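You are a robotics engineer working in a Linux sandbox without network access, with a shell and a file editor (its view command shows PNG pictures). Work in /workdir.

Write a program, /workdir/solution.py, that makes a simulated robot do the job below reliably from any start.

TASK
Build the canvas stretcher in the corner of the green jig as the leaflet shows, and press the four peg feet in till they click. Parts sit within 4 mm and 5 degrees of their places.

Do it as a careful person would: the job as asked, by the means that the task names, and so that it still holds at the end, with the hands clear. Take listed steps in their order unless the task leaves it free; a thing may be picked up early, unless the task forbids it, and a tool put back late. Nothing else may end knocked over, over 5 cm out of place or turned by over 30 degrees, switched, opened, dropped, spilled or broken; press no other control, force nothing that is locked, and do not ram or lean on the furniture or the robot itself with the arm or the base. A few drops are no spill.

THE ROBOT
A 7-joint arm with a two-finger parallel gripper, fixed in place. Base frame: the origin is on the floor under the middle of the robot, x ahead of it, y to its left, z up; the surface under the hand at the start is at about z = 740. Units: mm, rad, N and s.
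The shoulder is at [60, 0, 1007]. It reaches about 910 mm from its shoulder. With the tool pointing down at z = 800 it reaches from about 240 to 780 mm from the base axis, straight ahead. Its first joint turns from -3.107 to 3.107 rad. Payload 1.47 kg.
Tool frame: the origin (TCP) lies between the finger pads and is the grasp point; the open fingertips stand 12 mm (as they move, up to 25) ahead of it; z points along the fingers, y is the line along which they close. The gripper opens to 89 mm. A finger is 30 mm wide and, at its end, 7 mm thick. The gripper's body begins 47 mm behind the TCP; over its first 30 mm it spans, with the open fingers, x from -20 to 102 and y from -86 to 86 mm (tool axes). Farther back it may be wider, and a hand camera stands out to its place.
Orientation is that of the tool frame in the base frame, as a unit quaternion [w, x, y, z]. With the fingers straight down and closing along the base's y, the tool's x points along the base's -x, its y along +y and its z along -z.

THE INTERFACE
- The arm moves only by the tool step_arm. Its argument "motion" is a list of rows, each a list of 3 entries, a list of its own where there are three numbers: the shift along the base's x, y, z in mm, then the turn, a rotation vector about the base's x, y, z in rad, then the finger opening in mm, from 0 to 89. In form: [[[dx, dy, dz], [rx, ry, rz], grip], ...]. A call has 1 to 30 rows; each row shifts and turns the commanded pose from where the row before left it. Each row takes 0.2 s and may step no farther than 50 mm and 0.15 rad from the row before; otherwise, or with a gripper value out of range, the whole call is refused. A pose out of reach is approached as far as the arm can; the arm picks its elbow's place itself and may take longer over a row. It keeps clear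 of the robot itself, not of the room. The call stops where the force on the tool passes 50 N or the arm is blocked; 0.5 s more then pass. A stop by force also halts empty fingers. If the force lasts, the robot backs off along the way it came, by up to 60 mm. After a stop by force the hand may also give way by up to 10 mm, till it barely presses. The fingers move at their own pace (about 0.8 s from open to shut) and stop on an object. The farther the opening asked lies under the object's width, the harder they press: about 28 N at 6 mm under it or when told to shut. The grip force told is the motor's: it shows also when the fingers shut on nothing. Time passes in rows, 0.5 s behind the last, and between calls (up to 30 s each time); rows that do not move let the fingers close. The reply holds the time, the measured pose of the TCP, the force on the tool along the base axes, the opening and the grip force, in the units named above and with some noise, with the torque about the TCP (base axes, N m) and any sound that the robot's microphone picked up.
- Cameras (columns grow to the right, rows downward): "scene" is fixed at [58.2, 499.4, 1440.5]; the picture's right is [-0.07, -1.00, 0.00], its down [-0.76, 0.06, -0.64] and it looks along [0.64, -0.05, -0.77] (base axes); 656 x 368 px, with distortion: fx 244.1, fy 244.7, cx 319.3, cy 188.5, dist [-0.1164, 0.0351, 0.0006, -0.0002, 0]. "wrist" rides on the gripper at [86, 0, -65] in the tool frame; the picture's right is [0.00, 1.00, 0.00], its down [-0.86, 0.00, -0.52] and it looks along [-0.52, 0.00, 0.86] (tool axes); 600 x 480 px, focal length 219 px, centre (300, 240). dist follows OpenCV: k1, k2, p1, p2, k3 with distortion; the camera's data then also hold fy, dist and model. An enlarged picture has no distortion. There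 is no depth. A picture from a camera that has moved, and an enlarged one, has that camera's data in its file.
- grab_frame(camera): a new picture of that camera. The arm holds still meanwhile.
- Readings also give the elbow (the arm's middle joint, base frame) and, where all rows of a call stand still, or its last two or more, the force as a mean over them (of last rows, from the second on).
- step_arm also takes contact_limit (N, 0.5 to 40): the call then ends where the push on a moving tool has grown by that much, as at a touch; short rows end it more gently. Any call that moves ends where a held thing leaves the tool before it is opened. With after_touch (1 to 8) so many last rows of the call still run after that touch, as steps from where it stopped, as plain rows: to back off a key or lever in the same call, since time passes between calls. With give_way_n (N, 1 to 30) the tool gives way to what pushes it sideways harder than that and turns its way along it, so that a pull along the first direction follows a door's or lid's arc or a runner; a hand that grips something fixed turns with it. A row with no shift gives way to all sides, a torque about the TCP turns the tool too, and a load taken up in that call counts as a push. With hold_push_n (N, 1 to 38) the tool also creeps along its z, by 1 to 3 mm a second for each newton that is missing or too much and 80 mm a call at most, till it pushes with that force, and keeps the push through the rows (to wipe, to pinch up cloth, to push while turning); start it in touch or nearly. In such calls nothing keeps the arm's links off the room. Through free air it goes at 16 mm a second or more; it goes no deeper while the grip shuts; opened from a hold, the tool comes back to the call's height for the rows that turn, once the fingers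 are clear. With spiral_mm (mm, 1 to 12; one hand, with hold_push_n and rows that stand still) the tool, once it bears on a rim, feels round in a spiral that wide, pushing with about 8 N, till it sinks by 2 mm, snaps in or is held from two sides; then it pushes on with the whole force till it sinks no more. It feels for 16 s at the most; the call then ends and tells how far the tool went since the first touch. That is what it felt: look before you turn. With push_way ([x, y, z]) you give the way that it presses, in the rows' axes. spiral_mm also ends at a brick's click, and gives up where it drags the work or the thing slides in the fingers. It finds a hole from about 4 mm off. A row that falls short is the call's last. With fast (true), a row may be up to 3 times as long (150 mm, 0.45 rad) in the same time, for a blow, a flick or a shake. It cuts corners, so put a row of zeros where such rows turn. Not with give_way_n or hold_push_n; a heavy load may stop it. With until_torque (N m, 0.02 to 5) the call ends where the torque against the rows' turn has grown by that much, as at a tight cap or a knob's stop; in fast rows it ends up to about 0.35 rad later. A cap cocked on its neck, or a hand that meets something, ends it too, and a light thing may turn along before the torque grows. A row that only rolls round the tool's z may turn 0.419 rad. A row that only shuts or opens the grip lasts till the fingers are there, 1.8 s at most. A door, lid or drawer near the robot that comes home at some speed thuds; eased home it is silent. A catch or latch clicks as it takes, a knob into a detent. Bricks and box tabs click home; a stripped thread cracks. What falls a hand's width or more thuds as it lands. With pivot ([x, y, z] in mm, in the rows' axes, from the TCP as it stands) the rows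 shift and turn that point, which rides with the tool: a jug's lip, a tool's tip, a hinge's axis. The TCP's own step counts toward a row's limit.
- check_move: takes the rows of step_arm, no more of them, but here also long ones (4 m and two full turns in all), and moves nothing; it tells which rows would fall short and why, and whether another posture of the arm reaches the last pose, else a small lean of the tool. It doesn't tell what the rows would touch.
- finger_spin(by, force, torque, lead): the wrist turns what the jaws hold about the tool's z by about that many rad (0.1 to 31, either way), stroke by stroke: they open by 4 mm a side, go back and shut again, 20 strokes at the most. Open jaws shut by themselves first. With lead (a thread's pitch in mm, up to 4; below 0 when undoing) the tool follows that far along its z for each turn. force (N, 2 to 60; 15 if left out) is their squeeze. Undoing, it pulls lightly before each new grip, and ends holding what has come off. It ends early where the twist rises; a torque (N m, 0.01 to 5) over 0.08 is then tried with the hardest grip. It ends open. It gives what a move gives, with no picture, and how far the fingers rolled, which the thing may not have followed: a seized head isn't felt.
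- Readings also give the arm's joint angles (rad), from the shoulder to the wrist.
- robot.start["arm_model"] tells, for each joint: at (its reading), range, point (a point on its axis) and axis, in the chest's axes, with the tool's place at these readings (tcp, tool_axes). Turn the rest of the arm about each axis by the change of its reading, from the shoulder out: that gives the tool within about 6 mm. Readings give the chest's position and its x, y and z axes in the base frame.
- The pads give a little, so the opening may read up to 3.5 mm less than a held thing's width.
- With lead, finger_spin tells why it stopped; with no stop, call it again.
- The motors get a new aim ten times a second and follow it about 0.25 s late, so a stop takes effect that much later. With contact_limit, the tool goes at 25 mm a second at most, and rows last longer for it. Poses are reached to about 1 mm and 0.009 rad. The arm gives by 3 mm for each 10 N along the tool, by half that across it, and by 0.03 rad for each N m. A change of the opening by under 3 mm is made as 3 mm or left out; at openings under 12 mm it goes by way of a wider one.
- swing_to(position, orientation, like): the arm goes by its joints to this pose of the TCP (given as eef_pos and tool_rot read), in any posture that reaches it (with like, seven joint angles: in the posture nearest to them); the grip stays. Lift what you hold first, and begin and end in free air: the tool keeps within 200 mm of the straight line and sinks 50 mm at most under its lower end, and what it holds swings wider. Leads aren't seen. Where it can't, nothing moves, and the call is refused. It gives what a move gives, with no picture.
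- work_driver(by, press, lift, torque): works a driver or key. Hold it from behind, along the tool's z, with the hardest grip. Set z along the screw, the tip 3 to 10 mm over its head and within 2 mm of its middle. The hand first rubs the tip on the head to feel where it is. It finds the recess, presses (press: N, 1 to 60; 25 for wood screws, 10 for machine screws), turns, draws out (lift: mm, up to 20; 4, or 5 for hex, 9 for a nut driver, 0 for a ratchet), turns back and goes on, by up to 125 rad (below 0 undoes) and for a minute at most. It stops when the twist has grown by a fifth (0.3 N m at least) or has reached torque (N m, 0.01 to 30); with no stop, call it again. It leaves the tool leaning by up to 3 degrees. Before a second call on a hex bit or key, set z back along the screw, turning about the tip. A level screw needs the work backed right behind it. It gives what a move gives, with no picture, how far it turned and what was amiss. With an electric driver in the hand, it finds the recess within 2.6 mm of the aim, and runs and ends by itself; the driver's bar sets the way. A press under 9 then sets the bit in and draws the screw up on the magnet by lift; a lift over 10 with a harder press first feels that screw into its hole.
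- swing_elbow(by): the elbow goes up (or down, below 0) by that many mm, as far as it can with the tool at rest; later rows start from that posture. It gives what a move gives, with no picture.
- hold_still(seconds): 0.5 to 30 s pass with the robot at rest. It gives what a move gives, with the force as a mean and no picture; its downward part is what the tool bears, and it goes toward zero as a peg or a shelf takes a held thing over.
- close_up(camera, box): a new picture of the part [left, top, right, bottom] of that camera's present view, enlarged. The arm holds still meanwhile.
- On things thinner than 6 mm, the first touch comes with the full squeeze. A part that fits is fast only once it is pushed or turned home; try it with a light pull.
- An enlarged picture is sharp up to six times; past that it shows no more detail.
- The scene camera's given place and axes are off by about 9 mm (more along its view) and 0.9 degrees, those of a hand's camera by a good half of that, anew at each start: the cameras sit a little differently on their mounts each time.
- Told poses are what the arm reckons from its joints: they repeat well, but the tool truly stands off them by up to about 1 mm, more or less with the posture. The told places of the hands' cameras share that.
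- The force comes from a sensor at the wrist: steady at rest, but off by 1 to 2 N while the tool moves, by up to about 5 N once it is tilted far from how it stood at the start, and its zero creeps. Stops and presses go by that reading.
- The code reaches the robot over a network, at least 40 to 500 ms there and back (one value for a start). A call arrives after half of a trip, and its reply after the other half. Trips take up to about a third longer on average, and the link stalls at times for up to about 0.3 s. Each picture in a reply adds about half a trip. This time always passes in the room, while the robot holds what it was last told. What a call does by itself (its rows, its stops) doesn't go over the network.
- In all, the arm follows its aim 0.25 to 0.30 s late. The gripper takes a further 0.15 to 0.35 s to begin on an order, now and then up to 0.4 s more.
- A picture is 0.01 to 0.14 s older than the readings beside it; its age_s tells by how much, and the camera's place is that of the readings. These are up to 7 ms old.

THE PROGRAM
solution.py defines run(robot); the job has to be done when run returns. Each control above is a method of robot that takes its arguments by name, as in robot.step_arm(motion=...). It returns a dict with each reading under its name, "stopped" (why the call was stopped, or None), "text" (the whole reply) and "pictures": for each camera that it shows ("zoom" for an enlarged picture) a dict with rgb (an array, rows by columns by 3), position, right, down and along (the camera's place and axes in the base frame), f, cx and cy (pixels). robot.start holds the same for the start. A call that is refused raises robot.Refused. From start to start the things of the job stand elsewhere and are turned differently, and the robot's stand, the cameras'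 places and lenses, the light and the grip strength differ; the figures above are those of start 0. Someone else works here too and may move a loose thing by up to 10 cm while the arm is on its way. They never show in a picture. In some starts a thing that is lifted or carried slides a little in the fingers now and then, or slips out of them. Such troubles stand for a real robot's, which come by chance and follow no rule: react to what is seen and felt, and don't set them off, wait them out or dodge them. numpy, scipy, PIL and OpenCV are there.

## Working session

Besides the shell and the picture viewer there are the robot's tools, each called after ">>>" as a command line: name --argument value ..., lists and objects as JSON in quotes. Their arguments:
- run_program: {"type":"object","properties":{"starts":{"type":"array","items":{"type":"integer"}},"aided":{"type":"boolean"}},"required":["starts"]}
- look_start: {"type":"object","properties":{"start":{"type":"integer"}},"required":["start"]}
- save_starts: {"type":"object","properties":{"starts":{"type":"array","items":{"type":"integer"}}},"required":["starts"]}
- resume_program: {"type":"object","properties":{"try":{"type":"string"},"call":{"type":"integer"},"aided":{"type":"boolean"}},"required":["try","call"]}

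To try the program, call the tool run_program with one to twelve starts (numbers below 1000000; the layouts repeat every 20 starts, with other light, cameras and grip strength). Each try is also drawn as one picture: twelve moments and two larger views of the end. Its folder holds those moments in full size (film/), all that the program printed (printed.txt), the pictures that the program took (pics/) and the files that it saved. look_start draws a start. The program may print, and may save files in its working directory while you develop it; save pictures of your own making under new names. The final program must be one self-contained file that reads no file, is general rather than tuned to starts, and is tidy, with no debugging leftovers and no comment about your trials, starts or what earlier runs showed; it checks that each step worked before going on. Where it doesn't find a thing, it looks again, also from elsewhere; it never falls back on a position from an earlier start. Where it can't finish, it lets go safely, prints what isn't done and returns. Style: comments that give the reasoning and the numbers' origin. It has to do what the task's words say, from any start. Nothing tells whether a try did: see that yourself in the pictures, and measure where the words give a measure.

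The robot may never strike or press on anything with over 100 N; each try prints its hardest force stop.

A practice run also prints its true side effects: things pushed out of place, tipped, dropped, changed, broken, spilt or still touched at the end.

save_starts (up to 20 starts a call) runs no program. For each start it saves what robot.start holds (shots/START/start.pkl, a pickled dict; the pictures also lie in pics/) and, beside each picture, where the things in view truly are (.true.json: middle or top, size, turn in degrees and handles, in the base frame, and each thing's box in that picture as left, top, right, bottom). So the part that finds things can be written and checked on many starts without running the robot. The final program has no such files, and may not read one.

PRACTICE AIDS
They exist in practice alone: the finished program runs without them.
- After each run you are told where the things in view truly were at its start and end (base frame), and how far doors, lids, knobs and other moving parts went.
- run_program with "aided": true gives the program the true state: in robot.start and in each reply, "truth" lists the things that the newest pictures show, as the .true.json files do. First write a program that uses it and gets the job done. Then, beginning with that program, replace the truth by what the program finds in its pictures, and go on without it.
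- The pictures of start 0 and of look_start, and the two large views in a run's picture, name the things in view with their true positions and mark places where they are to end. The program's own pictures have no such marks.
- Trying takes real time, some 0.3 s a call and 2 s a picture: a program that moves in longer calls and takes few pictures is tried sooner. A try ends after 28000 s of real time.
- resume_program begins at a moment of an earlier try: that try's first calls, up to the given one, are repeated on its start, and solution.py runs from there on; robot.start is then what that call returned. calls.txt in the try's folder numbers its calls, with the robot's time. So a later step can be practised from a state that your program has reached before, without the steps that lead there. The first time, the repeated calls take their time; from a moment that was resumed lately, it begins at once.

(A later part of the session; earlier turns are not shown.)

```bash
cd /workdir && cat parts/4_wood.py parts/4_x_pegs.py parts/4_y_fixtures.py
```

```text
# ----- bars

def bar_guesses(shot, frame, span, kinds, on_edge=False):
    """Places where a bright strip has a bar's size, by trying every place and heading on a map."""
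    cell = 2.0
    plan = Plan(shot, frame, span, cell)
    tint = tints(plan.rgb, 0.7)
    bright = cv2.GaussianBlur(np.log(np.maximum(plan.rgb @ WOOD_EDGE, 0) + 25).astype(np.float32), (0, 0), 0.6)
    layers = np.dstack([bright, plan.seen, is_wood(tint) | ~plan.seen]).astype(np.float32)
    side = int(length(bright.shape))
    found = {kind: [] for kind in kinds}
    for angle in np.arange(0, 180, 2.5):
        turn = cv2.getRotationMatrix2D((bright.shape[1] / 2, bright.shape[0] / 2), angle, 1)
        turn[:, 2] += (side - np.array(bright.shape[::-1])) / 2
        turned, seen, wood = cv2.split(cv2.warpAffine(layers, turn, (side, side)))
        seen = cv2.erode(seen, np.ones((3, 3), np.uint8)) > 0.99
        rise = [(np.roll(turned, -1, axis) - np.roll(turned, 1, axis)) * seen for axis in (0, 1)]
        for kind in kinds:
            half, body = round(kind.half / cell), round(kind.half_body / cell)
            across = round((THICK if on_edge else kind.width) / 2 / cell)
            # The slack lets a bar lie a little higher, lower or rolled, which changes its size on the map.
            sides = [np.roll(cv2.dilate(cv2.blur((way * rise[0]).clip(-0.05, 0.15), (2 * body + 1, 1)), np.ones((3, 1))), way * across, 0)
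                     for way in (-1, 1)]
            ends = [np.roll(cv2.dilate(cv2.blur((way * rise[1]).clip(-0.05, 0.15), (1, 2 * across - 3)), np.ones((1, 5))), way * half, 1)
                    for way in (-1, 1)]
            score = sum(sides) + np.minimum(*sides) + 0.6 * (sum(ends) + np.minimum(*ends))
            score *= cv2.blur(wood, (2 * body + 1, across)) ** 3
            rows, columns = np.nonzero((score > 0.12) & (score == cv2.dilate(score, np.ones((9, 15)))))
            cells = np.column_stack([columns, rows, np.ones(len(rows))]) @ cv2.invertAffineTransform(turn).T
            found[kind] += [(value, level(place, bearing(frame.x) + angle * DEG))
                            for value, place in zip(score[rows, columns], plan.place(cells))]
    return found


def is_wood(tint):
    """Pale wood, be it a bar's or the table's, under any of the lights."""
    red, blue = tint[..., 0], tint[..., 1]
    return (red > -0.1) & (red < 0.5) & (blue < -0.05) & (blue > -0.8) & (tint[..., 2] > np.log(45))


def fit_bar(shots, bar, others, ways=ANY_WAY, reaches=(7, 4, 2, 1.2)):
    """A bar pulled onto the pictures, and a mark from 0 to 1 for how well both sides and both ends fit."""
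    pose, shares = fit_edges(shots, bar.edges, bar.pose, lambda pose: joined([bar.boxes(pose)[:1], others]), ways, reaches)
    # An end is borne out by its edge or by its hole; what is out of sight counts half.
    marks = [max((shares[group] for group in groups if group in shares), default=0.5) for groups in ((0,), (1,), (2, 4), (3, 5))]
    return float(np.mean(marks) + min(marks)) / 2 * (len(shares) >= 3), Bar(bar.kind, pose, bar.on_edge)


def fit_loose_bar(shots, bar, others):
    """As fit_bar, for a bar that may lie rolled over a board's edge: 6 mm under one side make 15 degrees."""
    best = fit_bar(shots, bar, others)
    middle = best[1].pose.p if best[0] > 0.3 else bar.pose.p
    for roll in (-15, 15, 0) * (0.25 < best[0] < 0.85):
        rolled = Pose(middle, along_axis(middle, best[1].pose.x).R @ rot((roll + 90 * bar.on_edge) * DEG * X))
        best = max(best, fit_bar(shots, Bar(bar.kind, rolled, bar.on_edge), others, reaches=(3, 2, 1.2)), key=lambda fit: fit[0])
    return best


def fit_built_bar(shot, bar, others):
    """As fit_bar, for a bar that lies flat on the jig; one that has been shoved is sought a little farther."""
    best = fit_bar([shot], bar, others, LEVEL_WAYS, (4, 2, 1.2))
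    if best[0] < 0.7:
        best = max(best, fit_bar([shot], bar, others, LEVEL_WAYS, (16, 8, 4, 2, 1.2)), key=lambda fit: fit[0])
    return best


def fit_held_bar(shot, bar):
    """As fit_bar, for a bar between the pads: it can only slide and tip in their plane."""
    across = bar.pose.z if bar.on_edge else bar.pose.y
    ways = np.array([[*bar.pose.x, 0, 0, 0], [*np.cross(bar.pose.x, across), 0, 0, 0], [0, 0, 0, *across]])
    best = (0.0, bar)
    for slid in (0, 12, -12, 24, -24, 36, -36, 50, -50):
        if best[0] < 0.8:
            guess = Bar(bar.kind, bar.pose.moved(slid * bar.pose.x), bar.on_edge)
            best = max(best, fit_bar([shot], guess, joined([]), ways), key=lambda fit: fit[0])
    return best


def find_bars(shots, frame, span, kinds, others, on_edge=False):
    """The bars that lie on a frame's plane within a span, each with its mark."""
    found = []
    height = max(kind.width for kind in kinds) if on_edge else THICK
    guesses = [bar_guesses(shot, frame.moved(height * Z), span, kinds, on_edge) for shot in shots]
    for kind in kinds:
        tried = []
        for _, pose in sorted((guess for of_shot in guesses for guess in of_shot[kind]), key=lambda guess: -guess[0]):
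            pose = pose.moved(-height / 2 * Z, on_edge * np.pi / 2 * pose.x)
            if len(tried) < 7 and all(length(pose.p - other) > 12 for other in tried) and not inside(pose.p[None], others)[0]:
                tried.append(pose.p)
                found.append(fit_loose_bar(shots, Bar(kind, pose, on_edge), others))
    return found


def mortise_side(shots, bar, others):
    """+1 or -1: the side of a long bar, along its y, that has the mortise for the brace; 0 if unclear.

    The mortise is a dark slot in the middle of one side, and is compared with the wood beside it.
    """
    evidence = 0.0
    for shot, side in itertools.product(shots, (-1, 1)):
        points = bar.pose([(x, side * (LONG.width / 2 + 0.5), z) for x in (-7, 0, 7, -30, -22, 22, 30) for z in (-1, 0.5, 2)])
        facing = unit(shot.eye - bar.pose.p) @ bar.pose.y * side
        if facing > 0.25 and shot.sees(points).all() and not blocked(shot.eye, points, others).any():
            red = shot.sample(shot.project(points)[None])[0, :, 0]
            evidence += side * np.clip(0.82 - np.median(red[:9]) / np.median(red[9:]), -0.15, 0.15)
    return int(np.sign(evidence)) if abs(evidence) > 0.08 else 0


# ----- pegs

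def peg_distances(cell=0.1, span=40.0):
    """A table of the distance to a peg's surface, below 0 inside it: rows by radius, columns along it."""
    outline = np.vstack([PEG_PROFILE, PEG_PROFILE[::-1] * [1, -1]])
    solid = np.zeros((int(2 * span / cell),) * 2, np.uint8)
    cv2.fillPoly(solid, [np.round((outline + span) / cell).astype(np.int32)], 1)
    table = cv2.distanceTransform(1 - solid, cv2.DIST_L2, 0) - cv2.distanceTransform(solid, cv2.DIST_L2, 0)
    table = cv2.GaussianBlur(table * cell, (0, 0), 1.5)
    return lambda along, radius: map_coordinates(table, [(radius + span) / cell, (along + span) / cell], order=1, mode="nearest")


PEG_DISTANCE = peg_distances()


def redder(rgb, ratio):
    """Where red is over so many times green: about 3 on a peg, 2 on red cloth, 1.1 on pale wood."""
    return rgb[..., 0] - ratio * rgb[..., 1] > 4


def peg_outline(shot, point, radius=34):
    """Rays along the outline of the red patch nearest to a point, where the hand does not cut it."""
    middle, reach = shot.project(point), radius * shot.scale(point)
    # The window is redrawn at 200 cells a side, whatever the picture's scale.
    grid = middle + reach * np.stack(np.meshgrid(*[np.linspace(-1, 1, 200)] * 2), -1)
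    window = cv2.GaussianBlur(shot.sample(grid), (0, 0), 0.8)
    # A peg's rim is paler than its core, so the patch may grow by 2 mm into what is just reddish.
    core = cv2.morphologyEx(redder(window, 2.25).astype(np.uint8), cv2.MORPH_OPEN, np.ones((4, 4), np.uint8))
    outlines = patches(redder(window, 1.42) & (cv2.distanceTransform(1 - core, cv2.DIST_L2, 3) < 6), 300)
    if not outlines:
        return np.empty((0, 3))
    cells = max(outlines, key=lambda outline: cv2.pointPolygonTest(outline, (100, 100), True))[::3]
    cells = cells[(cells > 0).all(1) & (cells < 199).all(1)]
    rays = shot.rays(grid[cells[:, 1], cells[:, 0]])
    return rays[shot.sees(shot.eye + rays * length(point - shot.eye), grow=1.0)]


def peg_misses(shot, rays, pose):
    """By how much each ray passes the peg; a ray of its outline just grazes it."""
    depths = (rays @ (pose([5, 0, 0]) - shot.eye))[:, None] + np.linspace(-19, 19, 39)
    local = pose.local(shot.eye + depths[..., None] * rays[:, None])
    return PEG_DISTANCE(local[..., 0], np.hypot(local[..., 1], local[..., 2])).min(1)


def fit_peg(shots, guesses, prior=None):
    """The best fit of a peg to its outlines, and the share of these that it explains.

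    prior(pose) may add what is known otherwise, as misses in mm.
    """
    outlines = [(shot, rays) for shot in shots for rays in [peg_outline(shot, guesses[0]([3, 0, 0]))] if len(rays) > 15]
    if not outlines:
        return 0.0, guesses[0]

    def posed(values, guess):
        return along_axis(guess.p + values[:3], guess.x + (values[3] * guess.y + values[4] * guess.z) / 15)

    def misses(values, guess):
        pose = posed(values, guess)
        return np.concatenate([peg_misses(shot, rays, pose) for shot, rays in outlines] + [0.05 * values, prior(pose) if prior else []])

    fits = []
    for guess in guesses:
        for softness in (2.0, 0.4):
            best = least_squares(misses, np.zeros(5), args=(guess,), loss="cauchy", f_scale=softness,
                                 jac=lambda values, guess: slopes(misses, values, guess), max_nfev=12, xtol=1e-3)
            guess = posed(best.x, guess)
        fits.append((best.cost, guess))
    pose = min(fits, key=lambda fit: fit[0])[1]
    near = [np.abs(peg_misses(shot, rays, pose)) < 0.4 + 0.7 / shot.scale(pose.p) for shot, rays in outlines]
    return float(np.concatenate(near).mean()), pose


def slopes(function, values, *more, step=0.1):
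    """The Jacobian by steps wide enough to bridge the cells of a table."""
    at = function(values, *more)
    return np.column_stack([(function(values + step * way, *more) - at) / step for way in np.eye(len(values))])


def fit_loose_peg(shots, peg):
    """As fit_peg, from where a peg was seen; from afar its two ends may have been mistaken."""
    mark, pose = fit_peg(shots, [peg.pose, along_axis(peg.pose([5, 0, 0]), -peg.pose.x)])
    return mark, Peg(pose)


def find_pegs(shots, frame, span):
    """The pegs that lie on a frame's plane within a span, each with its mark."""
    found, places = [], []
    for shot in shots:
        plan = Plan(shot, frame.moved(PEG_RADIUS * Z), span, 1.0)
        # Seen from the side a peg's body covers 430 mm^2, and 250 from its end.
        for outline in patches(redder(cv2.GaussianBlur(plan.rgb, (0, 0), 1), 2.25) & plan.seen, 120, opening=5, closing=3):
            patch, half = rectangle(plan.place(outline))
            if half.max() < 35 and all(length(patch.p - place) > 12 for place in places):
                places.append(patch.p)
                axis = patch.x if half[0] > half[1] else patch.y
                mark, pose = fit_peg(shots, [along_axis(patch.p, way) for way in (axis, -axis)])
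                if mark < 0.8:      # it may stand on its head, or a short patch may have misled
                    across = np.cross(Z, axis)
                    mark, pose = fit_peg(shots, [pose] + [along_axis(patch.p, way) for way in (across, -across, Z)])
                found.append((mark, Peg(pose)))
    return found


# ----- what stands about: only its room matters, so boxes will do

def plan_masks(shots, frame, span, test, flat=False):
    """A map at 2 mm, and the cells whose tints pass a test.

    A thing with some height is drawn out to another side in each picture, so all have to agree on it.
    """
    plans = [Plan(shot, frame, span, 2.0) for shot in shots]
    passed, seen = np.array([test(tints(plan.rgb)) for plan in plans]), np.array([plan.seen for plan in plans])
    return plans[0], (passed & seen).any(0) & (flat | (passed | ~seen).all(0))


def find_slab(shots, frame, span, height, test):
    """The box of a board or of the rack, or no box. Gaps are bridged: a hole's, and a board's bars."""
    flat = height <= BOARD
    plan, mask = plan_masks(shots, frame.moved(height * Z), span, test, flat)
    found = patches(mask, 2500 / plan.cell ** 2, opening=3 if flat else 5, closing=25 if flat else 5)
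    if not found:
        return joined([])
    top, half = rectangle(plan.place(found[0]))
    return boxes(top, [(-half[0] - 2, half[0] + 2, -half[1] - 2, half[1] + 2, -height, 0)])


def is_blue(tint):
    return (tint[..., 1] > 0.02) & (np.abs(tint[..., 0] + 0.13) < 0.08) & (tint[..., 2] < np.log(150))


def is_brown(tint):
    return (tint[..., 0] > 0.21) & (tint[..., 0] < 0.5) & (tint[..., 1] > -0.4)


def is_white(tint):
    return (tint[..., 1] > -0.1) & (tint[..., 0] + tint[..., 1] > -0.3) & (tint[..., 2] > np.log(90))


def is_cloth(tint):
    return (tint[..., 0] > 0.52) | (tint[..., 1] < -0.52)       # red or yellow


def find_cloths(shots, frame, span):
    """Crumpled cloths as columns 20 mm square, higher the farther in they stand."""
    plan, mask = plan_masks(shots, frame.moved(15 * Z), span, is_cloth)
    heap = np.zeros(mask.shape, np.uint8)
    cv2.fillPoly(heap, patches(mask, 4000 / plan.cell ** 2, opening=13), 1)     # a peg is too thin to stay
    depth = cv2.distanceTransform(heap, cv2.DIST_L2, 3)[::10, ::10] * plan.cell
    places = frame.local(plan.place(10 * np.argwhere(depth > 6)[:, ::-1]))
    # The heaps are up to 105 mm high.
    return boxes(frame, [(x - 10, x + 10, y - 10, y + 10, 0, min(20 + 1.5 * inward, 105))
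                         for (x, y, _), inward in zip(places, depth[depth > 6])])


def leaflet_boxes(foot, width=LEAFLET_WIDTH):
    """The room that the leaflet takes, from the frame in the middle of its lower edge."""
    return boxes(foot @ Pose([0, 0, 0], rot(-LEAFLET_LEAN * X)), [(-width / 2, width / 2, 0, 100, 0, LEAFLET_HEIGHT)])


def find_leaflet(shot, frame):
    """The leaflet, from its white lower edge on the table behind the jig; None if it is not seen."""
    plan, mask = plan_masks([shot], frame, (-480, 480, 140, 420), is_white)
    for outline in patches(mask, 1000, closing=3)[:1]:
        hull = plan.place(cv2.convexHull(outline)[:, 0])
        # The lower edge is the longest chord that has all of the white behind it.
        chords = [(length(end - start), along_axis((start + end) / 2, end - start))
                  for start, end in itertools.permutations(hull, 2) if unit(end - start) @ frame.x > 0.8]
        width, foot = max((chord for chord in chords if chord[1].local(hull)[:, 1].min() > -4), key=lambda chord: chord[0], default=(0, None))
        if width > 0.8 * LEAFLET_WIDTH:
            return leaflet_boxes(foot, LEAFLET_WIDTH + 20 + abs(LEAFLET_WIDTH - width))
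    return None
```

```bash
cd /workdir && cat parts/5_bench.py
```

```text
# ---------------------------------------------------------------------------------------------
# The bench: what is where, and how to get about over it
# ---------------------------------------------------------------------------------------------

class Bench:
    """Keeps the places of all things, moves the arm clear of them and takes pictures of them."""

    def __init__(self, robot):
        self.robot, self.arm = robot, Arm(robot)
        self.mount, self.gains = np.zeros(6), np.ones(3)
        self.table = TABLE_GUESS
        self.jig = None
        self.boards = self.rack = self.leaflet = self.cloths = joined([])
        self.loose, self.built = [], []         # parts still to be fitted, and parts on the jig
        self.held = None                        # the part in the fingers and its pose in the tool frame
        self.surveys = 0

    # ----- room to move

    def floors(self):
        """The boxes of what parts lie on: fingertips have to come close to these."""
        table = boxes(level([0, 0, self.table]), [(-2000, 2000, -2000, 2000, -200, 0)])
        return joined([table, self.boards] + ([boxes(self.jig, [JIG_PLATE])] if self.jig else []))

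    def things(self, but=None):
        """The boxes of all else that is hard."""
        parts = [part.boxes() for part in self.loose + self.built if part is not but]
        return joined([self.rack, self.leaflet, *parts] + ([boxes(self.jig, JIG_FENCES)] if self.jig else []))

    def obstacles(self, but=None):
        return joined([self.floors(), self.things(but), self.cloths])

    def load_boxes(self, pose):
        """The hand, and what it holds, at a pose."""
        hand = hand_boxes(pose, self.arm.width)
        return joined([hand, self.held[0].boxes(pose @ self.held[1])]) if self.held else hand

    def posture_for(self, pose, obstacles=None):
        """The easiest posture for a pose in which the arm keeps 15 mm off everything, or None."""
        obstacles = self.obstacles() if obstacles is None else obstacles
        return next((angles for angles in self.arm.postures(pose) if gap(self.arm.link_boxes(angles), obstacles) > 15), None)

    # ----- getting about with an empty hand

    def travel(self, goal, posture=None):
        """Takes the hand to a pose in free air: straight if it is near, else up, over and down."""
        arm, obstacles = self.arm, self.obstacles()
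        posture = self.posture_for(goal, obstacles) if posture is None else posture
        if posture is None:
            raise NoWay("a pose is out of the arm's reach")
        line = arm.line(goal)
        if (np.abs(posture - arm.angles).max() < 0.9
                and all(gap(self.load_boxes(pose), obstacles) > 12 for pose in line[:-1]) and arm.can_follow(line)):
            arm.follow(line)
            return
        for height in self.table + np.array([110, 150, 200, 260, 330]):
            (start, first), (end, last) = self._raised(arm.aim, arm.angles, height), self._raised(goal, posture, height)
            if first is not None and last is not None and self._swing_is_clear(first, last, obstacles):
                if length(start.p - arm.aim.p) > 2:
                    arm.move(start)
                arm.swing(end, last)
                if length(goal.p - end.p) > 2:
                    arm.move(goal)
                return
        raise NoWay("no clear way for the arm")

    def _raised(self, pose, posture, height):
        """A pose raised to a height, and its posture; a stretched arm draws in as it rises."""
        if pose.p[2] >= height:
            return pose, posture
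        for share in (0.0, 0.4):
            raised = pose.at_height(height).moved(-share * (height - pose.p[2]) * self.arm.outward(pose.p))
            angles = self.arm.solve(raised, posture)
            if np.isfinite(self.arm.strain(angles)) and np.abs(angles - posture).max() < 1.5:
                return raised, angles
        return None, None

    def _swing_is_clear(self, first, last, obstacles):
        for angles in np.linspace(first, last, 4 + int(np.abs(last - first).max() / 0.15)):
            moving = joined([self.load_boxes(self.arm.forward(angles)[0]), self.arm.link_boxes(angles)])
            if gap(moving, obstacles) < 20:
                return False
        return True

    # ----- pictures

    def _shot(self, picture):
        hand = boxes(self.arm.pose, fingertip_spans(self.arm.width) + link_spans(self.arm.width) + HAND_BODY[:1])
        return Shot(picture, self.mount, hand, self.gains)

    def _pixels(self, pose, points):
        local = (pose @ CAMERA @ nudged(Pose([0, 0, 0]), ANY_WAY, self.mount)).local(points)
        return FOCAL_LENGTH * local[:, :2] / np.maximum(local[:, 2:], 1.0) + PICTURE_SIZE / 2

    def shoot(self, points=None):
        """A picture from the wrist camera, enlarged to just hold the given points."""
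        if points is not None:
            pixels = self._pixels(self.arm.pose, points)
            low, high = pixels.min(0).clip(0, PICTURE_SIZE), pixels.max(0).clip(0, PICTURE_SIZE)
            size = PICTURE_SIZE * max(((high - low + 12) / PICTURE_SIZE).max(), 1 / 6)     # sharp up to six times
            if size[0] < 0.9 * PICTURE_SIZE[0]:
                corner = ((low + high - size) / 2).clip(0, PICTURE_SIZE - size)
                box = [int(value) for value in (*corner, *(corner + size))]
                return self._shot(self.robot.close_up(camera="wrist", box=box)["pictures"]["zoom"])
        return self._shot(self.robot.grab_frame(camera="wrist")["pictures"]["wrist"])

    def go_to_view(self, eye, points, headings=None):
        """Puts the camera at the eye, or as near as it gets, with the points clear of the fingers."""
        arm, obstacles = self.arm, self.obstacles()
        inward = -arm.outward(eye)
        if headings is None:
            headings = [heading_of(arm.aim), *(bearing(inward) + np.arange(-120, 121, 30) * DEG)]
        for shift in (0 * inward, 40 * inward, -40 * inward, 80 * inward + 30 * Z, 140 * inward + 30 * Z):
            options = []
            for heading, lean in itertools.product(headings, np.array([0, -10, -20, -32, 15]) * DEG):
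                R = aimed(heading, lean)
                pose = Pose(eye + shift - R @ CAMERA.p, R)
                pixels = self._pixels(pose, points)
                # The fingers come into the picture below its row 275.
                lost = np.maximum([12, 12] - pixels, pixels - [588, 268]).clip(0).sum(1).mean()
                options.append((lost / 4 + length(turn_between(arm.aim.R, R)), pose))
            for _, pose in sorted(options, key=lambda option: option[0])[:16]:
                posture = self.posture_for(pose, obstacles) if gap(self.load_boxes(pose), obstacles) > 20 else None
                if posture is not None and arm.strain(posture) < 0.9:
                    try:
                        return self.travel(pose, posture)
                    except NoWay:
                        continue
        raise NoWay("no place to look from")

    def look(self, eye, points, headings=None):
        self.go_to_view(eye, points, headings)
        return self.shoot(points)

    # ----- the jig and the camera

    def find_jig(self, pictures):
        """Finds the jig roughly: in the pictures at hand, and then from above."""
        arm, top = self.arm, self.table + PLATE
        patch = spot_jig(pictures, top)
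        # Without a sight of it, the camera is taken round at about half the arm's reach.
        round_about = itertools.cycle(arm.shoulder + 380 * rot(angle * DEG * Z) @ X for angle in (0, 50, -50))
        for _ in range(7):
            below = np.r_[(patch[0].p if patch else next(round_about))[:2], top]
            self.go_to_view(below + 310 * Z, below + 150 * np.array([X, -X, Y, -Y]), [bearing(-arm.outward(below))])
            shot = self.shoot()
            patch = spot_jig([shot], top)
            if patch and length(patch[0].p - below) < 70 and patch[1].min() > 120:
                return orient_jig(shot, patch[0]), shot
        raise Trouble("the green jig is nowhere to be seen")

    def set_up(self):
        """Finds the jig, feels its height, and learns from it how the wrist camera sits and sees."""
        arm, pictures = self.arm, self.robot.start["pictures"]
        self.jig, first_shot = self.find_jig([Shot(pictures["scene"]), self._shot(pictures["wrist"])])
        # Till the leaflet is seen, all the room behind the jig counts as taken by it.
        self.leaflet = leaflet_boxes(self.jig @ Pose([0, JIG_PLATE[3] + 10, -PLATE]), 700)
        above = Pose(self.jig([0, 0, tip(OPEN) + 70]), aimed(bearing(-self.jig.y)))
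        self.travel(above)
        arm.grip(40)
        arm.move(above.at_height(self.jig.p[2] + tip(40) + 15), step=20)
        if not arm.shift(-30 * Z, step=1.5, touch=2.5):
            raise Trouble("the jig's plate was not felt")
        self.jig = self.jig.at_height(arm.pose.p[2] - tip(arm.width))
        self.table = self.jig.p[2] - PLATE
        arm.shift(70 * Z)
        arm.grip(OPEN)
        self._calibrate([first_shot])

    def _calibrate(self, shots):
        """High views tell the camera's turn, and low ones tell its shift from a tilt."""
        outline = corners(boxes(self.jig, [JIG_PLATE]))
        for height in (290, 320):
            for side in (-1, 1):
                for place, way in (((120 * side, 50), -self.jig.y), ((-70 * side, -10), side * self.jig.x - 0.15 * self.jig.y)):
                    shots.append(self.look(self.jig([*place, height]), outline, [bearing(way)]))
            self.mount, jig, error = calibrate(shots, self.jig, np.zeros(6), (24, 16, 10, 6, 3, 1.5))
            if error < 0.7:
                break
        else:
            raise Trouble("the pictures of the jig do not agree")
        for side in (1, -1):
            corner = jig([(side * x, y, 0) for x in (40, 155) for y in (-145, -10)])
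            for way in (side * jig.x - 0.15 * jig.y, -jig.y)[::side]:
                shots.append(self.look(jig([70 * side, -50, 135]), corner, [bearing(way)]))
        self.mount, self.jig, _ = calibrate(shots, jig, self.mount, (4, 2, 1.2))
        self.gains = colour_gains(shots, self.jig)
        self.go_to_view(self.jig([0, 20, 330]), self.jig([(x, y, -PLATE) for x in (-320, 320) for y in (150, 280)]))
        leaflet = find_leaflet(self.shoot(), self.jig.at_height(self.table))
        self.leaflet = self.leaflet if leaflet is None else leaflet

    def _move_jig(self, jig):
        """What is built on the jig goes with it."""
        for part in self.built:
            part.pose = jig @ self.jig.inverse() @ part.pose
        self.jig = jig

    def measure_work(self):
        """Measures the jig and the bars on it from above. Returns the marks of the bars' fits."""
        def cover(_):
            return joined(part.boxes() for part in self.loose + self.built)

        for reaches in ((6, 3, 1.2), (24, 12, 6, 3, 1.2)):
            shot = self.look(self.jig([0, 20, 305]), corners(boxes(self.jig, [JIG_PLATE])))
            seen, shares = fit_edges([shot], JIG_EDGES, self.jig, cover, reaches=reaches)
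            if sum(share > 0.7 for share in shares.values()) >= 4:
                break
            self._move_jig(self.find_jig([shot])[0])
        else:
            raise Trouble("the jig's edges are not to be made out")
        self._move_jig(level([*seen.p[:2], self.jig.p[2]], bearing(seen.x)))
        # The camera is placed by the jig, so the arm's own errors drop out of where the bars lie on it.
        shot.place(self.jig @ seen.inverse() @ shot.camera)
        marks = {}
        for bar in (part for part in self.built if isinstance(part, Bar)):
            marks[bar], fitted = fit_built_bar(shot, bar, self.things(but=bar))
            bar.pose = fitted.pose
        return marks

    # ----- the loose parts

    def survey(self):
        """Looks over the table on both sides of the jig and on it, each time from other places."""
        sway = (0, 50, -50)[self.surveys % 3]
        self.surveys += 1
        table, views = self.jig.at_height(self.table), {}
        for side in (1, 0, -1):
            eyes = [(side * 250, 60 - sway), (side * (400 + abs(sway)), sway - 70)] if side else [(80, sway), (-80, sway - 40)]
            area = self.jig([(side * 350 + x, y, 0) for x in (-220, 220) for y in (-210, 210)])
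            views[side] = [self.look(self.jig([x, y, 320]), area) for x, y in eyes]
        beside = {1: (155, 660, -270, 280), -1: (-660, -155, -270, 280)}
        self.boards = joined(find_slab(views[side], table, span, BOARD, is_blue) for side, span in beside.items())
        self.rack = joined(find_slab(views[side], table, span, RACK, is_brown) for side, span in beside.items())
        self.cloths = joined(find_cloths(views[side], table, span) for side, span in beside.items())
        self.loose = []
        fixed = joined([boxes(self.jig, [JIG_PLATE]), self.things()])
        # A plane half way up a board serves for bars on the table and on the boards alike.
        zones = [(views[1], table.moved(BOARD / 2 * Z), (60, 660, -280, 280)), (views[0], self.jig, (-280, 280, -270, 270)),
                 (views[-1], table.moved(BOARD / 2 * Z), (-660, -60, -280, 280))]
        self._take([peg for shots, frame, span in zones for peg in find_pegs(shots, frame, span)], fixed)
        for on_edge, raised in ((False, 0), (False, THICK), (True, 0)):
            kinds = [kind for kind in (LONG, SHORT, BRACE) if self.missing(kind.name)]
            if kinds:
                self._take([bar for shots, frame, span in zones
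                            for bar in find_bars(shots, frame.moved(raised * Z), span, kinds, fixed, on_edge)], fixed)

    def missing(self, name):
        return PART_COUNTS[name] - sum(part.name == name for part in self.loose + self.built)

    def _take(self, found, fixed):
        """Takes the best fits as loose parts, as far as they are missing and get in nothing's way."""
        for mark, part in sorted(found, key=lambda entry: -entry[0]):
            taken = joined([fixed] + [other.boxes() for other in self.loose])
            if (mark > 0.55 and self.missing(part.name) and 2 < part.pose.p[2] - self.table < 70
                    and gap(part.boxes(), taken) > -5):
                part.take_pose(part.pose)
                self.loose.append(part)

    def inspect(self, part):
        """Measures a loose part from two sides. Raises Trouble if it is not where it was."""
        outline = corners(part.boxes())
        outline = outline + 14 * unit(outline - part.pose.p)
        across = unit(np.cross(Z, part.pose.x)) if abs(part.pose.x[2]) < 0.9 else self.jig.x
        across = across * np.sign(across @ (self.arm.aim.p - part.pose.p))
        aside, above = (125, 205) if isinstance(part, Bar) else (70, 165)
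        shots = [self.look(part.pose.p + side * aside * across + above * Z, outline) for side in (1, -1)]
        others = self.things(but=part)
        mark, fitted = fit_loose_bar(shots, part, others) if isinstance(part, Bar) else fit_loose_peg(shots, part)
        if mark < 0.6:
            raise Trouble(f"the {part.name} is not where it was")
        part.take_pose(fitted.pose)
        if part.name == LONG.name and not part.on_edge:
            side = mortise_side(shots, part, others)
            if not side:
                raise Trouble("the long bar's mortise is not to be made out")
            # From here on the bar's y points out of its mortise.
            part.pose = part.pose @ level([0, 0, 0], np.pi * (side < 0))
```

```bash
cd /workdir && cat parts/6_hand.py parts/7_job.py parts/dev_log.py parts/dev_run.py off.py
```

```text
# ---------------------------------------------------------------------------------------------
# Picking up, carrying and setting down
# ---------------------------------------------------------------------------------------------

HOVER = 45.0        # the open fingers wait this far over their grip, well over all that lies about
TOUCH = 3.0         # N: over the 2 N that the sensor is off in motion, under the 7 N that slide the jig


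class Grip:
    """A way to take a part: the tool's pose in the part's frame, and the openings on and off it."""

    def __init__(self, hold, width, opening, cost):
        self.hold, self.width, self.opening, self.cost = hold, width, opening, cost


def bar_grips(bar, depths=(14.5, 9.5)):
    """Grips across a bar, best at its middle, upright, deep, and with the fingers well open."""
    upright = Pose([0, 0, 0], rot(-bar.on_edge * np.pi / 2 * X))
    width, height = (THICK, bar.kind.width) if bar.on_edge else (bar.kind.width, THICK)
    last = int((bar.kind.half_body - 17) // 16)
    for heading, place, lean, depth, room in itertools.product(
            (0, np.pi), 16 * np.arange(-last, last + 1), np.array([0, 12, -12, 24, -24]) * DEG, depths, (24, 16, 9)):
        R = aimed(heading, lean)
        # The depth is that of the pads' lowest corner.
        tips = np.array([place, 0, height / 2 - depth + PAD_HALF_WIDTH * abs(np.sin(lean))])
        cost = abs(place) / 60 + 2.5 * abs(lean) + (14.5 - depth) / 8 + (24 - room) / 20
        yield Grip(upright @ Pose(tips - tip(width) * R[:, 2], R), width, width + room, cost)


def turning_path(start, end, other_way):
    """Poses 20 mm or 0.1 rad apart that turn about the vertical the short way round, or the other way."""
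    turn = wrap(heading_of(end) - heading_of(start))
    rest = turn_between(start.R, rot(-turn * Z) @ end.R)
    turn -= other_way * 2 * np.pi * np.sign(turn)
    count = int(np.ceil(max(length(end.p - start.p) / 20, np.hypot(turn, length(rest)) / 0.1, 1)))
    return [Pose(start.p + share * (end.p - start.p), rot(share * turn * Z) @ rot(share * rest) @ start.R)
            for share in np.arange(1, count + 1) / count]


class Handler(Bench):
    """Moves parts about the bench."""

    def crowding(self, pose, opening, part):
        """How tight it is for the hand at a pose: 0 with room to spare, infinite where it would hit."""
        hand = hand_boxes(pose, opening)
        room = gap(hand, self.things(but=part), 10)
        if room < 1.2 or gap(hand[:4], self.floors(), 5) < 0.8 or gap(hand[4:], self.floors(), 5) < 4:
            return np.inf
        # A cloth gives way and is known only roughly, so it may be brushed if nothing else will do.
        return max(7 - room, 0) / 3 + max(5 - gap(hand, self.cloths, 5), 0) / 6

    def choose_grip(self, part, grips, goals, carried=True):
        """The easiest grip with room for the hand where the part lies and at a goal, and a way between.

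        Returns the grip, the posture for it and the goal.
        """
        options = []
        for grip in grips:
            cost = grip.cost + self.crowding(part.pose @ grip.hold, grip.opening, part)
            options += [(cost, grip, goal) for goal in goals if np.isfinite(cost)]
        obstacles, postures, best = joined([self.floors(), self.things(but=part)]), {}, (np.inf, None)

        def posture_at(pose):
            key = tuple(np.r_[pose.p / 12, 20 * pose.R.ravel()].round())     # poses this close share a posture
            if key not in postures:
                postures[key] = self.posture_for(pose, obstacles)
            return postures[key]

        for cost, grip, goal in sorted(options, key=lambda option: option[0]):
            if cost > best[0] - 0.25:
                break
            start, end = part.pose @ grip.hold, goal @ grip.hold
            cost += self.arm.strain(posture_at(start))
            if cost < best[0]:
                cost += self.crowding(end, grip.width + 12, part)
            if cost < best[0]:
                cost += self.arm.strain(posture_at(end))
            if cost < best[0] - 0.05 and (not carried or self.carry_path(part, grip.hold, grip.width, start, posture_at(start), goal)):
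                best = cost, (grip, posture_at(start), goal)
        if best[1] is None:
            raise NoWay(f"no way to take the {part.name}")
        return best[1]

    def carry_path(self, part, hold, width, start, posture, goal, check=None):
        """The lowest clear path from a grip to over a goal, so that a part that slips has not far to fall."""
        obstacles, inside_hand = joined([self.floors(), self.things(but=part)]), hold.inverse()
        middle = self.jig([0, -40, 0])
        for height in self.jig.p[2] + np.array([26, 39, 55, 80, 115]):
            if height < max(goal.p[2] + 12, (start @ inside_hand).p[2] - 1):
                continue
            # The path is that of the part, with the tool's orientation.
            first, last = Pose((start @ inside_hand).p, start.R).at_height(height), Pose(goal.p, goal.R @ hold.R).at_height(height)
            by_middle = [Pose(middle, R).at_height(height) for R in (last.R, first.R)]
            for other_way, stops in itertools.product((False, True), ([], by_middle[:1], by_middle[1:])):
                legs = zip([first] + stops, stops + [last])
                path = [first] + [pose for a, b in legs for pose in turning_path(a, b, other_way and a.R is not b.R and not np.allclose(a.R, b.R))]
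                path = [pose.moved(-pose.R @ inside_hand.p) for pose in path]
                loads = (joined([hand_boxes(pose, width), part.boxes(pose @ inside_hand)]) for pose in path[1:])
                if any(gap(load, obstacles, 8) < 7 or gap(load, self.cloths, 1) < -12 for load in loads):
                    continue
                path = self.arm.line(path[0], 12, start) + path[1:]
                postures = self.arm.track(path, posture)
                if postures and all(gap(self.arm.link_boxes(angles), obstacles, 16) > 12 for angles in postures[::3]):
                    if check is None or check(path):
                        return path
        return None

    def pick_up(self, part, grip, posture):
        """Grips a loose part, after a last look from just over it."""
        arm = self.arm
        arm.grip(grip.opening)
        up = Z if isinstance(part, Peg) else part.pose.y if part.on_edge else part.pose.z
        hover = (part.pose @ grip.hold).moved(HOVER * up)
        self.travel(hover, arm.solve(hover, posture))
        shot, before = self.shoot(corners(part.boxes())), part.pose
        if isinstance(part, Bar):
            mark, fitted = fit_bar([shot], part, self.things(but=part), LEVEL_WAYS, (5, 2.5, 1.2))
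        else:
            mark, fitted = fit_peg_at_height(shot, part)
        if mark < 0.55 or length(fitted.pose.p - before.p) > 7:
            raise Trouble(f"the {part.name} is not where it was")
        part.pose = fitted.pose
        self.close_on(part, part.pose @ grip.hold, grip.width, up)
        self.loose.remove(part)

    def close_on(self, part, pose, width, up=Z):
        """Lowers the open fingers round a part, feeling for anything in their way, and shuts them."""
        arm = self.arm
        arm.move(pose.moved(28 * up), step=15)
        arm.settle(pose.moved(28 * up), within=0.5)
        if arm.shift(-28 * up, step=3, touch=TOUCH + 1):
            if (arm.pose.p - pose.p) @ up > 3:
                raise Trouble(f"the fingers met something beside the {part.name}")
            arm.shift(up)       # it was the table
        # The pads give, so the opening may read up to 3.5 mm less than the width.
        if not -5.5 < arm.grip(0) - width < 2.5:
            raise Trouble(f"the fingers did not close on the {part.name}")
        self.held = part, arm.pose.inverse() @ part.pose

    def carry(self, goal):
        """Carries the held part to over a goal."""
        arm, (part, inside_hand) = self.arm, self.held
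        width = arm.width
        path = self.carry_path(part, inside_hand.inverse(), width, arm.aim, arm.angles, goal, arm.can_follow)
        if path is None:
            raise NoWay(f"no way to carry the {part.name}")
        arm.follow(path)
        if arm.width < width - 6:
            raise Trouble(f"the {part.name} has slipped out")

    def measure_held(self):
        """Sees how the held part lies in the fingers now: it may have slid."""
        part = self.held[0]
        part.pose = self.arm.pose @ self.held[1]
        shot = self.shoot(corners(part.boxes()))
        mark, fitted = fit_held_bar(shot, part) if isinstance(part, Bar) else fit_held_peg(shot, part, self.arm.pose)
        if mark > 0.6:
            part.pose = fitted.pose
            self.held = part, self.arm.pose.inverse() @ part.pose
        return mark

    def set_down(self, goal, opening):
        """Lowers the held part on to what is under a goal, by feel, and lets go of it."""
        arm, (part, inside_hand) = self.arm, self.held
        pose = goal @ inside_hand.inverse()
        arm.move(pose.at_height(max(arm.aim.p[2], pose.p[2] + 8)), step=15)
        if not arm.move(pose.moved(4 * Z), step=4, touch=TOUCH + 1):
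            arm.shift(-10 * Z, step=0.8, touch=TOUCH)
        high = arm.pose.p[2] - pose.p[2]
        if high > 8:
            raise Trouble(f"something is in the {part.name}'s way")
        self.let_go(opening)

    def let_go(self, opening):
        arm, (part, inside_hand) = self.arm, self.held
        part.pose, self.held = arm.pose @ inside_hand, None
        self.loose.append(part)
        arm.grip(opening)
        arm.shift(HOVER * Z, step=15)


# ---------------------------------------------------------------------------------------------
# The job
# ---------------------------------------------------------------------------------------------

# Places in the first long bar's frame, whose y points out of its mortise and whose x to the jig's left.
CORNER_BAR = level([JIG_FENCES[1][1] + LONG.half + 0.8, JIG_FENCES[0][2] - LONG.width / 2, THICK / 2], np.pi)


class Job(Handler):
    def bring(self, kind, place):
        """Fetches a bar of a kind and sets it down at a place on the jig."""
        bars = [part for part in self.loose if part.name == kind.name]
        if not bars:
            raise Trouble(f"no {kind.name} is to be seen")
        bar = min(bars, key=lambda part: length(part.pose.p - place.p))
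        self.inspect(bar)
        goals = [place] if kind is LONG else [place, place @ level([0, 0, 0], np.pi)]
        grip, posture, goal = self.choose_grip(bar, bar_grips(bar), goals)
        self.pick_up(bar, grip, posture)
        self.carry(goal)
        self.measure_held()
        self.set_down(goal, grip.width + 14)
        self.loose.remove(bar)
        bar.pose = level([*bar.pose.p[:2], goal.p[2]], bearing(bar.pose.x))
        self.built.append(bar)
        return bar

    def slide(self, bar, place, bias):
        """Takes a bar on the jig by its upper half, lines it up with a place and slides it in towards the fence."""
        arm, inward = self.arm, self.jig.y
        grip, posture, _ = self.choose_grip(bar, (g for g in bar_grips(bar, depths=(8.0,)) if g.opening == g.width + 16), [place], carried=False)
        start, end = (bar.pose @ grip.hold).moved(bias), (place @ grip.hold).moved(bias)
        arm.grip(grip.opening)
        self.travel(start.moved(HOVER * Z), arm.solve(start.moved(HOVER * Z), posture))
        self.close_on(bar, start, grip.width)
        end = end.at_height(arm.pose.p[2] + 0.2)
        way = max((place.p - bar.pose.p) @ inward, 0)
        lined_up = end.moved(-way * inward)
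        stuck = arm.move(lined_up, step=1.5, touch=TOUCH)
        if not stuck and way > 4:
            arm.settle(lined_up)
            stuck = arm.shift((way - 3) * inward, step=1.8, touch=TOUCH)
        if not stuck:
            arm.shift(((end.p - arm.pose.p) @ inward + 0.6) * inward, step=0.4, touch=TOUCH - 0.5)
        self.held = bar, (start.moved(-bias)).inverse() @ bar.pose
        self.built.remove(bar)
        self.let_go(grip.opening)
        self.built.append(self.loose.pop())
        bar.pose = level([*(bar.pose.p - bias)[:2], place.p[2]], bearing(bar.pose.x))

    def settle_bar(self, bar, place_of):
        felt = bar.pose
        self.measure_work()
        bias = np.clip((felt.p - bar.pose.p) @ bar.pose.y, -2.5, 2.5) * bar.pose.y
        print('bias', bias.round(2), 'yaw', round(wrap(bearing(felt.x) - bearing(bar.pose.x)) / DEG, 2))
        for _ in range(3):
            place = place_of()
            place = place if place.x @ bar.pose.x > 0 else place @ level([0, 0, 0], np.pi)
            ends = [[-bar.kind.half, 0, 0], [bar.kind.half, 0, 0]]
            off = (bar.pose(ends) - place(ends)) @ self.jig.R
            print(bar.name, 'off', off[:, :2].round(2).tolist(), 'jig', self.jig.p.round(2), round(bearing(self.jig.x) / DEG, 2))
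            if np.abs(off).max() < 0.8:
                return
            self.slide(bar, place, bias)
            print({b.name[:1]: round(m, 2) for b, m in self.measure_work().items()})

    def build_frame(self):
        def first():
            return self.built[0].pose
        steps = [(LONG, lambda: self.jig @ CORNER_BAR, (10, -20)),
                 (SHORT, lambda: first() @ level([LONG.hole + 0.2, SHORT.hole, 0], np.pi / 2), (12, -48)),
                 (SHORT, lambda: first() @ level([-LONG.hole - 0.2, SHORT.hole, 0], np.pi / 2), (0, -48)),
                 (BRACE, lambda: first() @ level([0, SHORT.hole, 0], np.pi / 2), (0, -28)),
                 (LONG, lambda: first() @ level([0, 2 * SHORT.hole, 0], np.pi), (0, -48))]
        for kind, place_of, (right, far) in steps:
            bar = self.bring(kind, place_of().moved(self.jig.R @ [right, far, 0]))
            self.settle_bar(bar, place_of)


# ---- development only
import os, pickle, time as _time
class LogRobot:
    def __init__(s, robot):
        s._r = robot; s.start = robot.start; s.Refused = robot.Refused; s.n = 0; s.shots = []; s.f = open('log.txt', 'w')
    def note(s, *a):
        print(*a, file=s.f, flush=True)
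    def __getattr__(s, name):
        fn = getattr(s._r, name)
        def call(**k):
            try:
                r = fn(**k)
            except s.Refused as e:
                s.note('REFUSED', name, e); raise
            s.n += 1
            if name == 'step_arm':
                m = k['motion']; d = np.sum([x[0] for x in m], 0); w = np.sum([x[1] for x in m], 0)
                arg = 'n%d d%s w%.2f g%.0f %s' % (len(m), np.round(d, 1), np.linalg.norm(w), m[-1][2], {a: b for a, b in k.items() if a != 'motion'} or '')
            else:
                arg = '' if name in ('check_move', 'swing_to') else k
            if name == 'check_move':
                if 'would fall short' in r: s.note(s.n, name, r['text'][:160])
            elif name in ('grab_frame', 'close_up'):
                s.note(s.n, name, arg)
            else:
                extra = {a: b for a, b in r.items() if a not in ('text', 'time', 'eef_pos', 'tool_rot', 'wrist_force', 'wrist_torque', 'width', 'grip_force', 'joint angles', 'elbow', 'chest position', 'chest axes', 'pictures', 'mean force', 'truth', 'stopped', 'stops so far') and not a.startswith('joints allow')}
                s.note(s.n, '%.0fs' % r['time'], name, arg, '->', r['eef_pos'], 'F', r['wrist_force'], 'w', r['width'], 'q', np.round(r['joint angles'], 1) if name == 'swing_to' else '', extra or '', ('TOUCH' if 'as was asked' in r['stopped'] else r['stopped'][:70]) if r['stopped'] else '')
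            return r
        return call
_shot0 = Bench._shot
def _shot(self, picture):
    s = _shot0(self, picture)
    self.robot.shots.append(dict(n=self.robot.n, pic={k: v for k, v in picture.items() if k != 'rgb'}, hand=s.hand, mount=self.mount.copy(), tool=(self.arm.pose.p, self.arm.pose.R), width=self.arm.width,
                                 jig=None if self.jig is None else (self.jig.p, self.jig.R), png=cv2.imencode('.png', picture['rgb'])[1].tobytes()))
    return s
Bench._shot = _shot
def dump(robot):
    pickle.dump(robot.shots, open('shots.pkl', 'wb'))
def show(b):
    for p in b.loose: print('  ', p.name, p.pose.p.round(1), round(bearing(p.pose.x)/DEG), 'tilt', round(np.degrees(np.arccos(p.pose.z[2] if isinstance(p, Bar) else p.pose.x[2]))))
def run(robot):
    robot = LogRobot(robot)
    try:
        b = Job(robot)
        b.set_up(); print('jig', b.jig.p.round(2), round(bearing(b.jig.x)/DEG,2), b.mount.round(2))
        b.survey(); show(b)
        b.build_frame()
        s = b.look(b.jig([0, 20, 305]), corners(boxes(b.jig, [JIG_PLATE])))
        for x in (-116, 104):
            for y in (106, -64):
                b.look(b.jig([x, y, 150]), b.jig([(x+i, y+j, 18) for i in (-30, 30) for j in (-30, 30)]))
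    finally:
        dump(robot)
import pickle, glob, json, sys, os
import numpy as np, cv2
src=''.join(open(f).read() for f in sorted(glob.glob('/workdir/parts/[1-9]_*.py')))
open('/workdir/tmp/_lib.py','w').write(src)
sys.path.insert(0,'/workdir/tmp')
from _lib import *
def load_run(d, final_mount=True):
    raw=pickle.load(open(d+'/shots.pkl','rb')); out=[]
    for r in raw:
        pic=dict(r['pic']); pic['rgb']=cv2.imdecode(np.frombuffer(r['png'],np.uint8),1)
        s=Shot(pic, (raw[-1]['mount'] if final_mount else r['mount'])*([1,1,1,100,100,100] if int(d.split('/')[-1][:3])<=10 else 1), r['hand']); s.n=r['n']; s.tool=Pose(*r['tool']); s.width=r['width']; s.jig=None if r['jig'] is None else Pose(*r['jig']); out.append(s)
    return out
def survey(i):
    return load_run(glob.glob('/workdir/runs/0[01][09]_start%d'%i)[0])
def truth(i):
    T=[]
    for f in glob.glob('/workdir/shots/%d/pics/*.true.json'%(i%20)):
        for t in json.load(open(f))['things']:
            if not any(t['name']==u['name'] and t['centre']==u['centre'] for u in T): T.append(t)
    return T
def u8(a): return np.clip(a,0,255).astype(np.uint8)
def save(name, rgb): cv2.imwrite('/workdir/tmp/'+name, u8(rgb)[...,::-1])
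def grid(ims, cols, name='a.png', sc=1.0):
    ims=[cv2.resize(u8(i),None,fx=sc,fy=sc,interpolation=cv2.INTER_AREA) if sc!=1 else u8(i) for i in ims]
    h=max(i.shape[0] for i in ims)+2;w=max(i.shape[1] for i in ims)+2
    M=np.zeros(((len(ims)+cols-1)//cols*h,cols*w,3),np.uint8)
    for k,i in enumerate(ims): M[k//cols*h:k//cols*h+i.shape[0],k%cols*w:k%cols*w+i.shape[1]]=i if i.ndim==3 else i[...,None]
    save(name,M)
def draw_pts(im, px, col=(255,0,255), r=1):
    for p in px:
        if np.abs(p).max()<5000: cv2.circle(im,(int(round(p[0]*8)),int(round(p[1]*8))),int(r*8),col,-1,cv2.LINE_AA,3)
def draw_boxes(im, shot, bx, col=(255,0,255)):
    for b in bx:
        px=shot.project(corners(b[None]))
        for i in range(8):
            for k in (1,2,4):
                if not i&k: cv2.line(im,tuple(int(v*8) for v in px[i].clip(-3000,3000)),tuple(int(v*8) for v in px[i|k].clip(-3000,3000)),col,1,cv2.LINE_AA,3)
def label(im,t): cv2.putText(im,str(t),(4,14),0,.5,(255,0,255),1); return im
def parts_of(i):
    S=survey(i); k=[j for j,s in enumerate(S) if s.jig is not None][0]
    g=colour_gains(S[k-1:k+4],S[-1].jig)
    for s in S: s.rgb=(s.rgb*g).astype(np.float32)
    return S[k-1:k+4], S[k+4:k+8], S[k+8:], S[-1].jig
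def show_fit(s, bar, others=None, k=3, reach=1.2, maxw=620, maxh=480):
    others=joined([]) if others is None else others
    m=Matches(s,bar.edges,bar.pose,reach,joined([bar.boxes()[:1],others]))
    px=s.project(corners(bar.boxes())); lo=np.floor(px.min(0)-8).clip(0,[590,470]).astype(int); hi=np.ceil(px.max(0)+8).clip(10,[600,480]).astype(int)
    k=min(maxw/(hi-lo)[0],maxh/(hi-lo)[1])
    im=cv2.resize(u8(s.rgb)[lo[1]:hi[1],lo[0]:hi[0]],None,fx=k,fy=k,interpolation=cv2.INTER_CUBIC)
    good=(np.abs(m.misses(bar.pose))<0.8+0.9/m.scale)&(m.contrast>0.045)
    f=lambda p:(p-lo+.5)*k-.5
    draw_pts(im,f(s.project(bar.pose(m.edges.points))),(0,0,255),1); draw_pts(im,f(m.pixels[good]),(0,255,0),1); draw_pts(im,f(m.pixels[~good]),(255,0,0),1)
    return im
```

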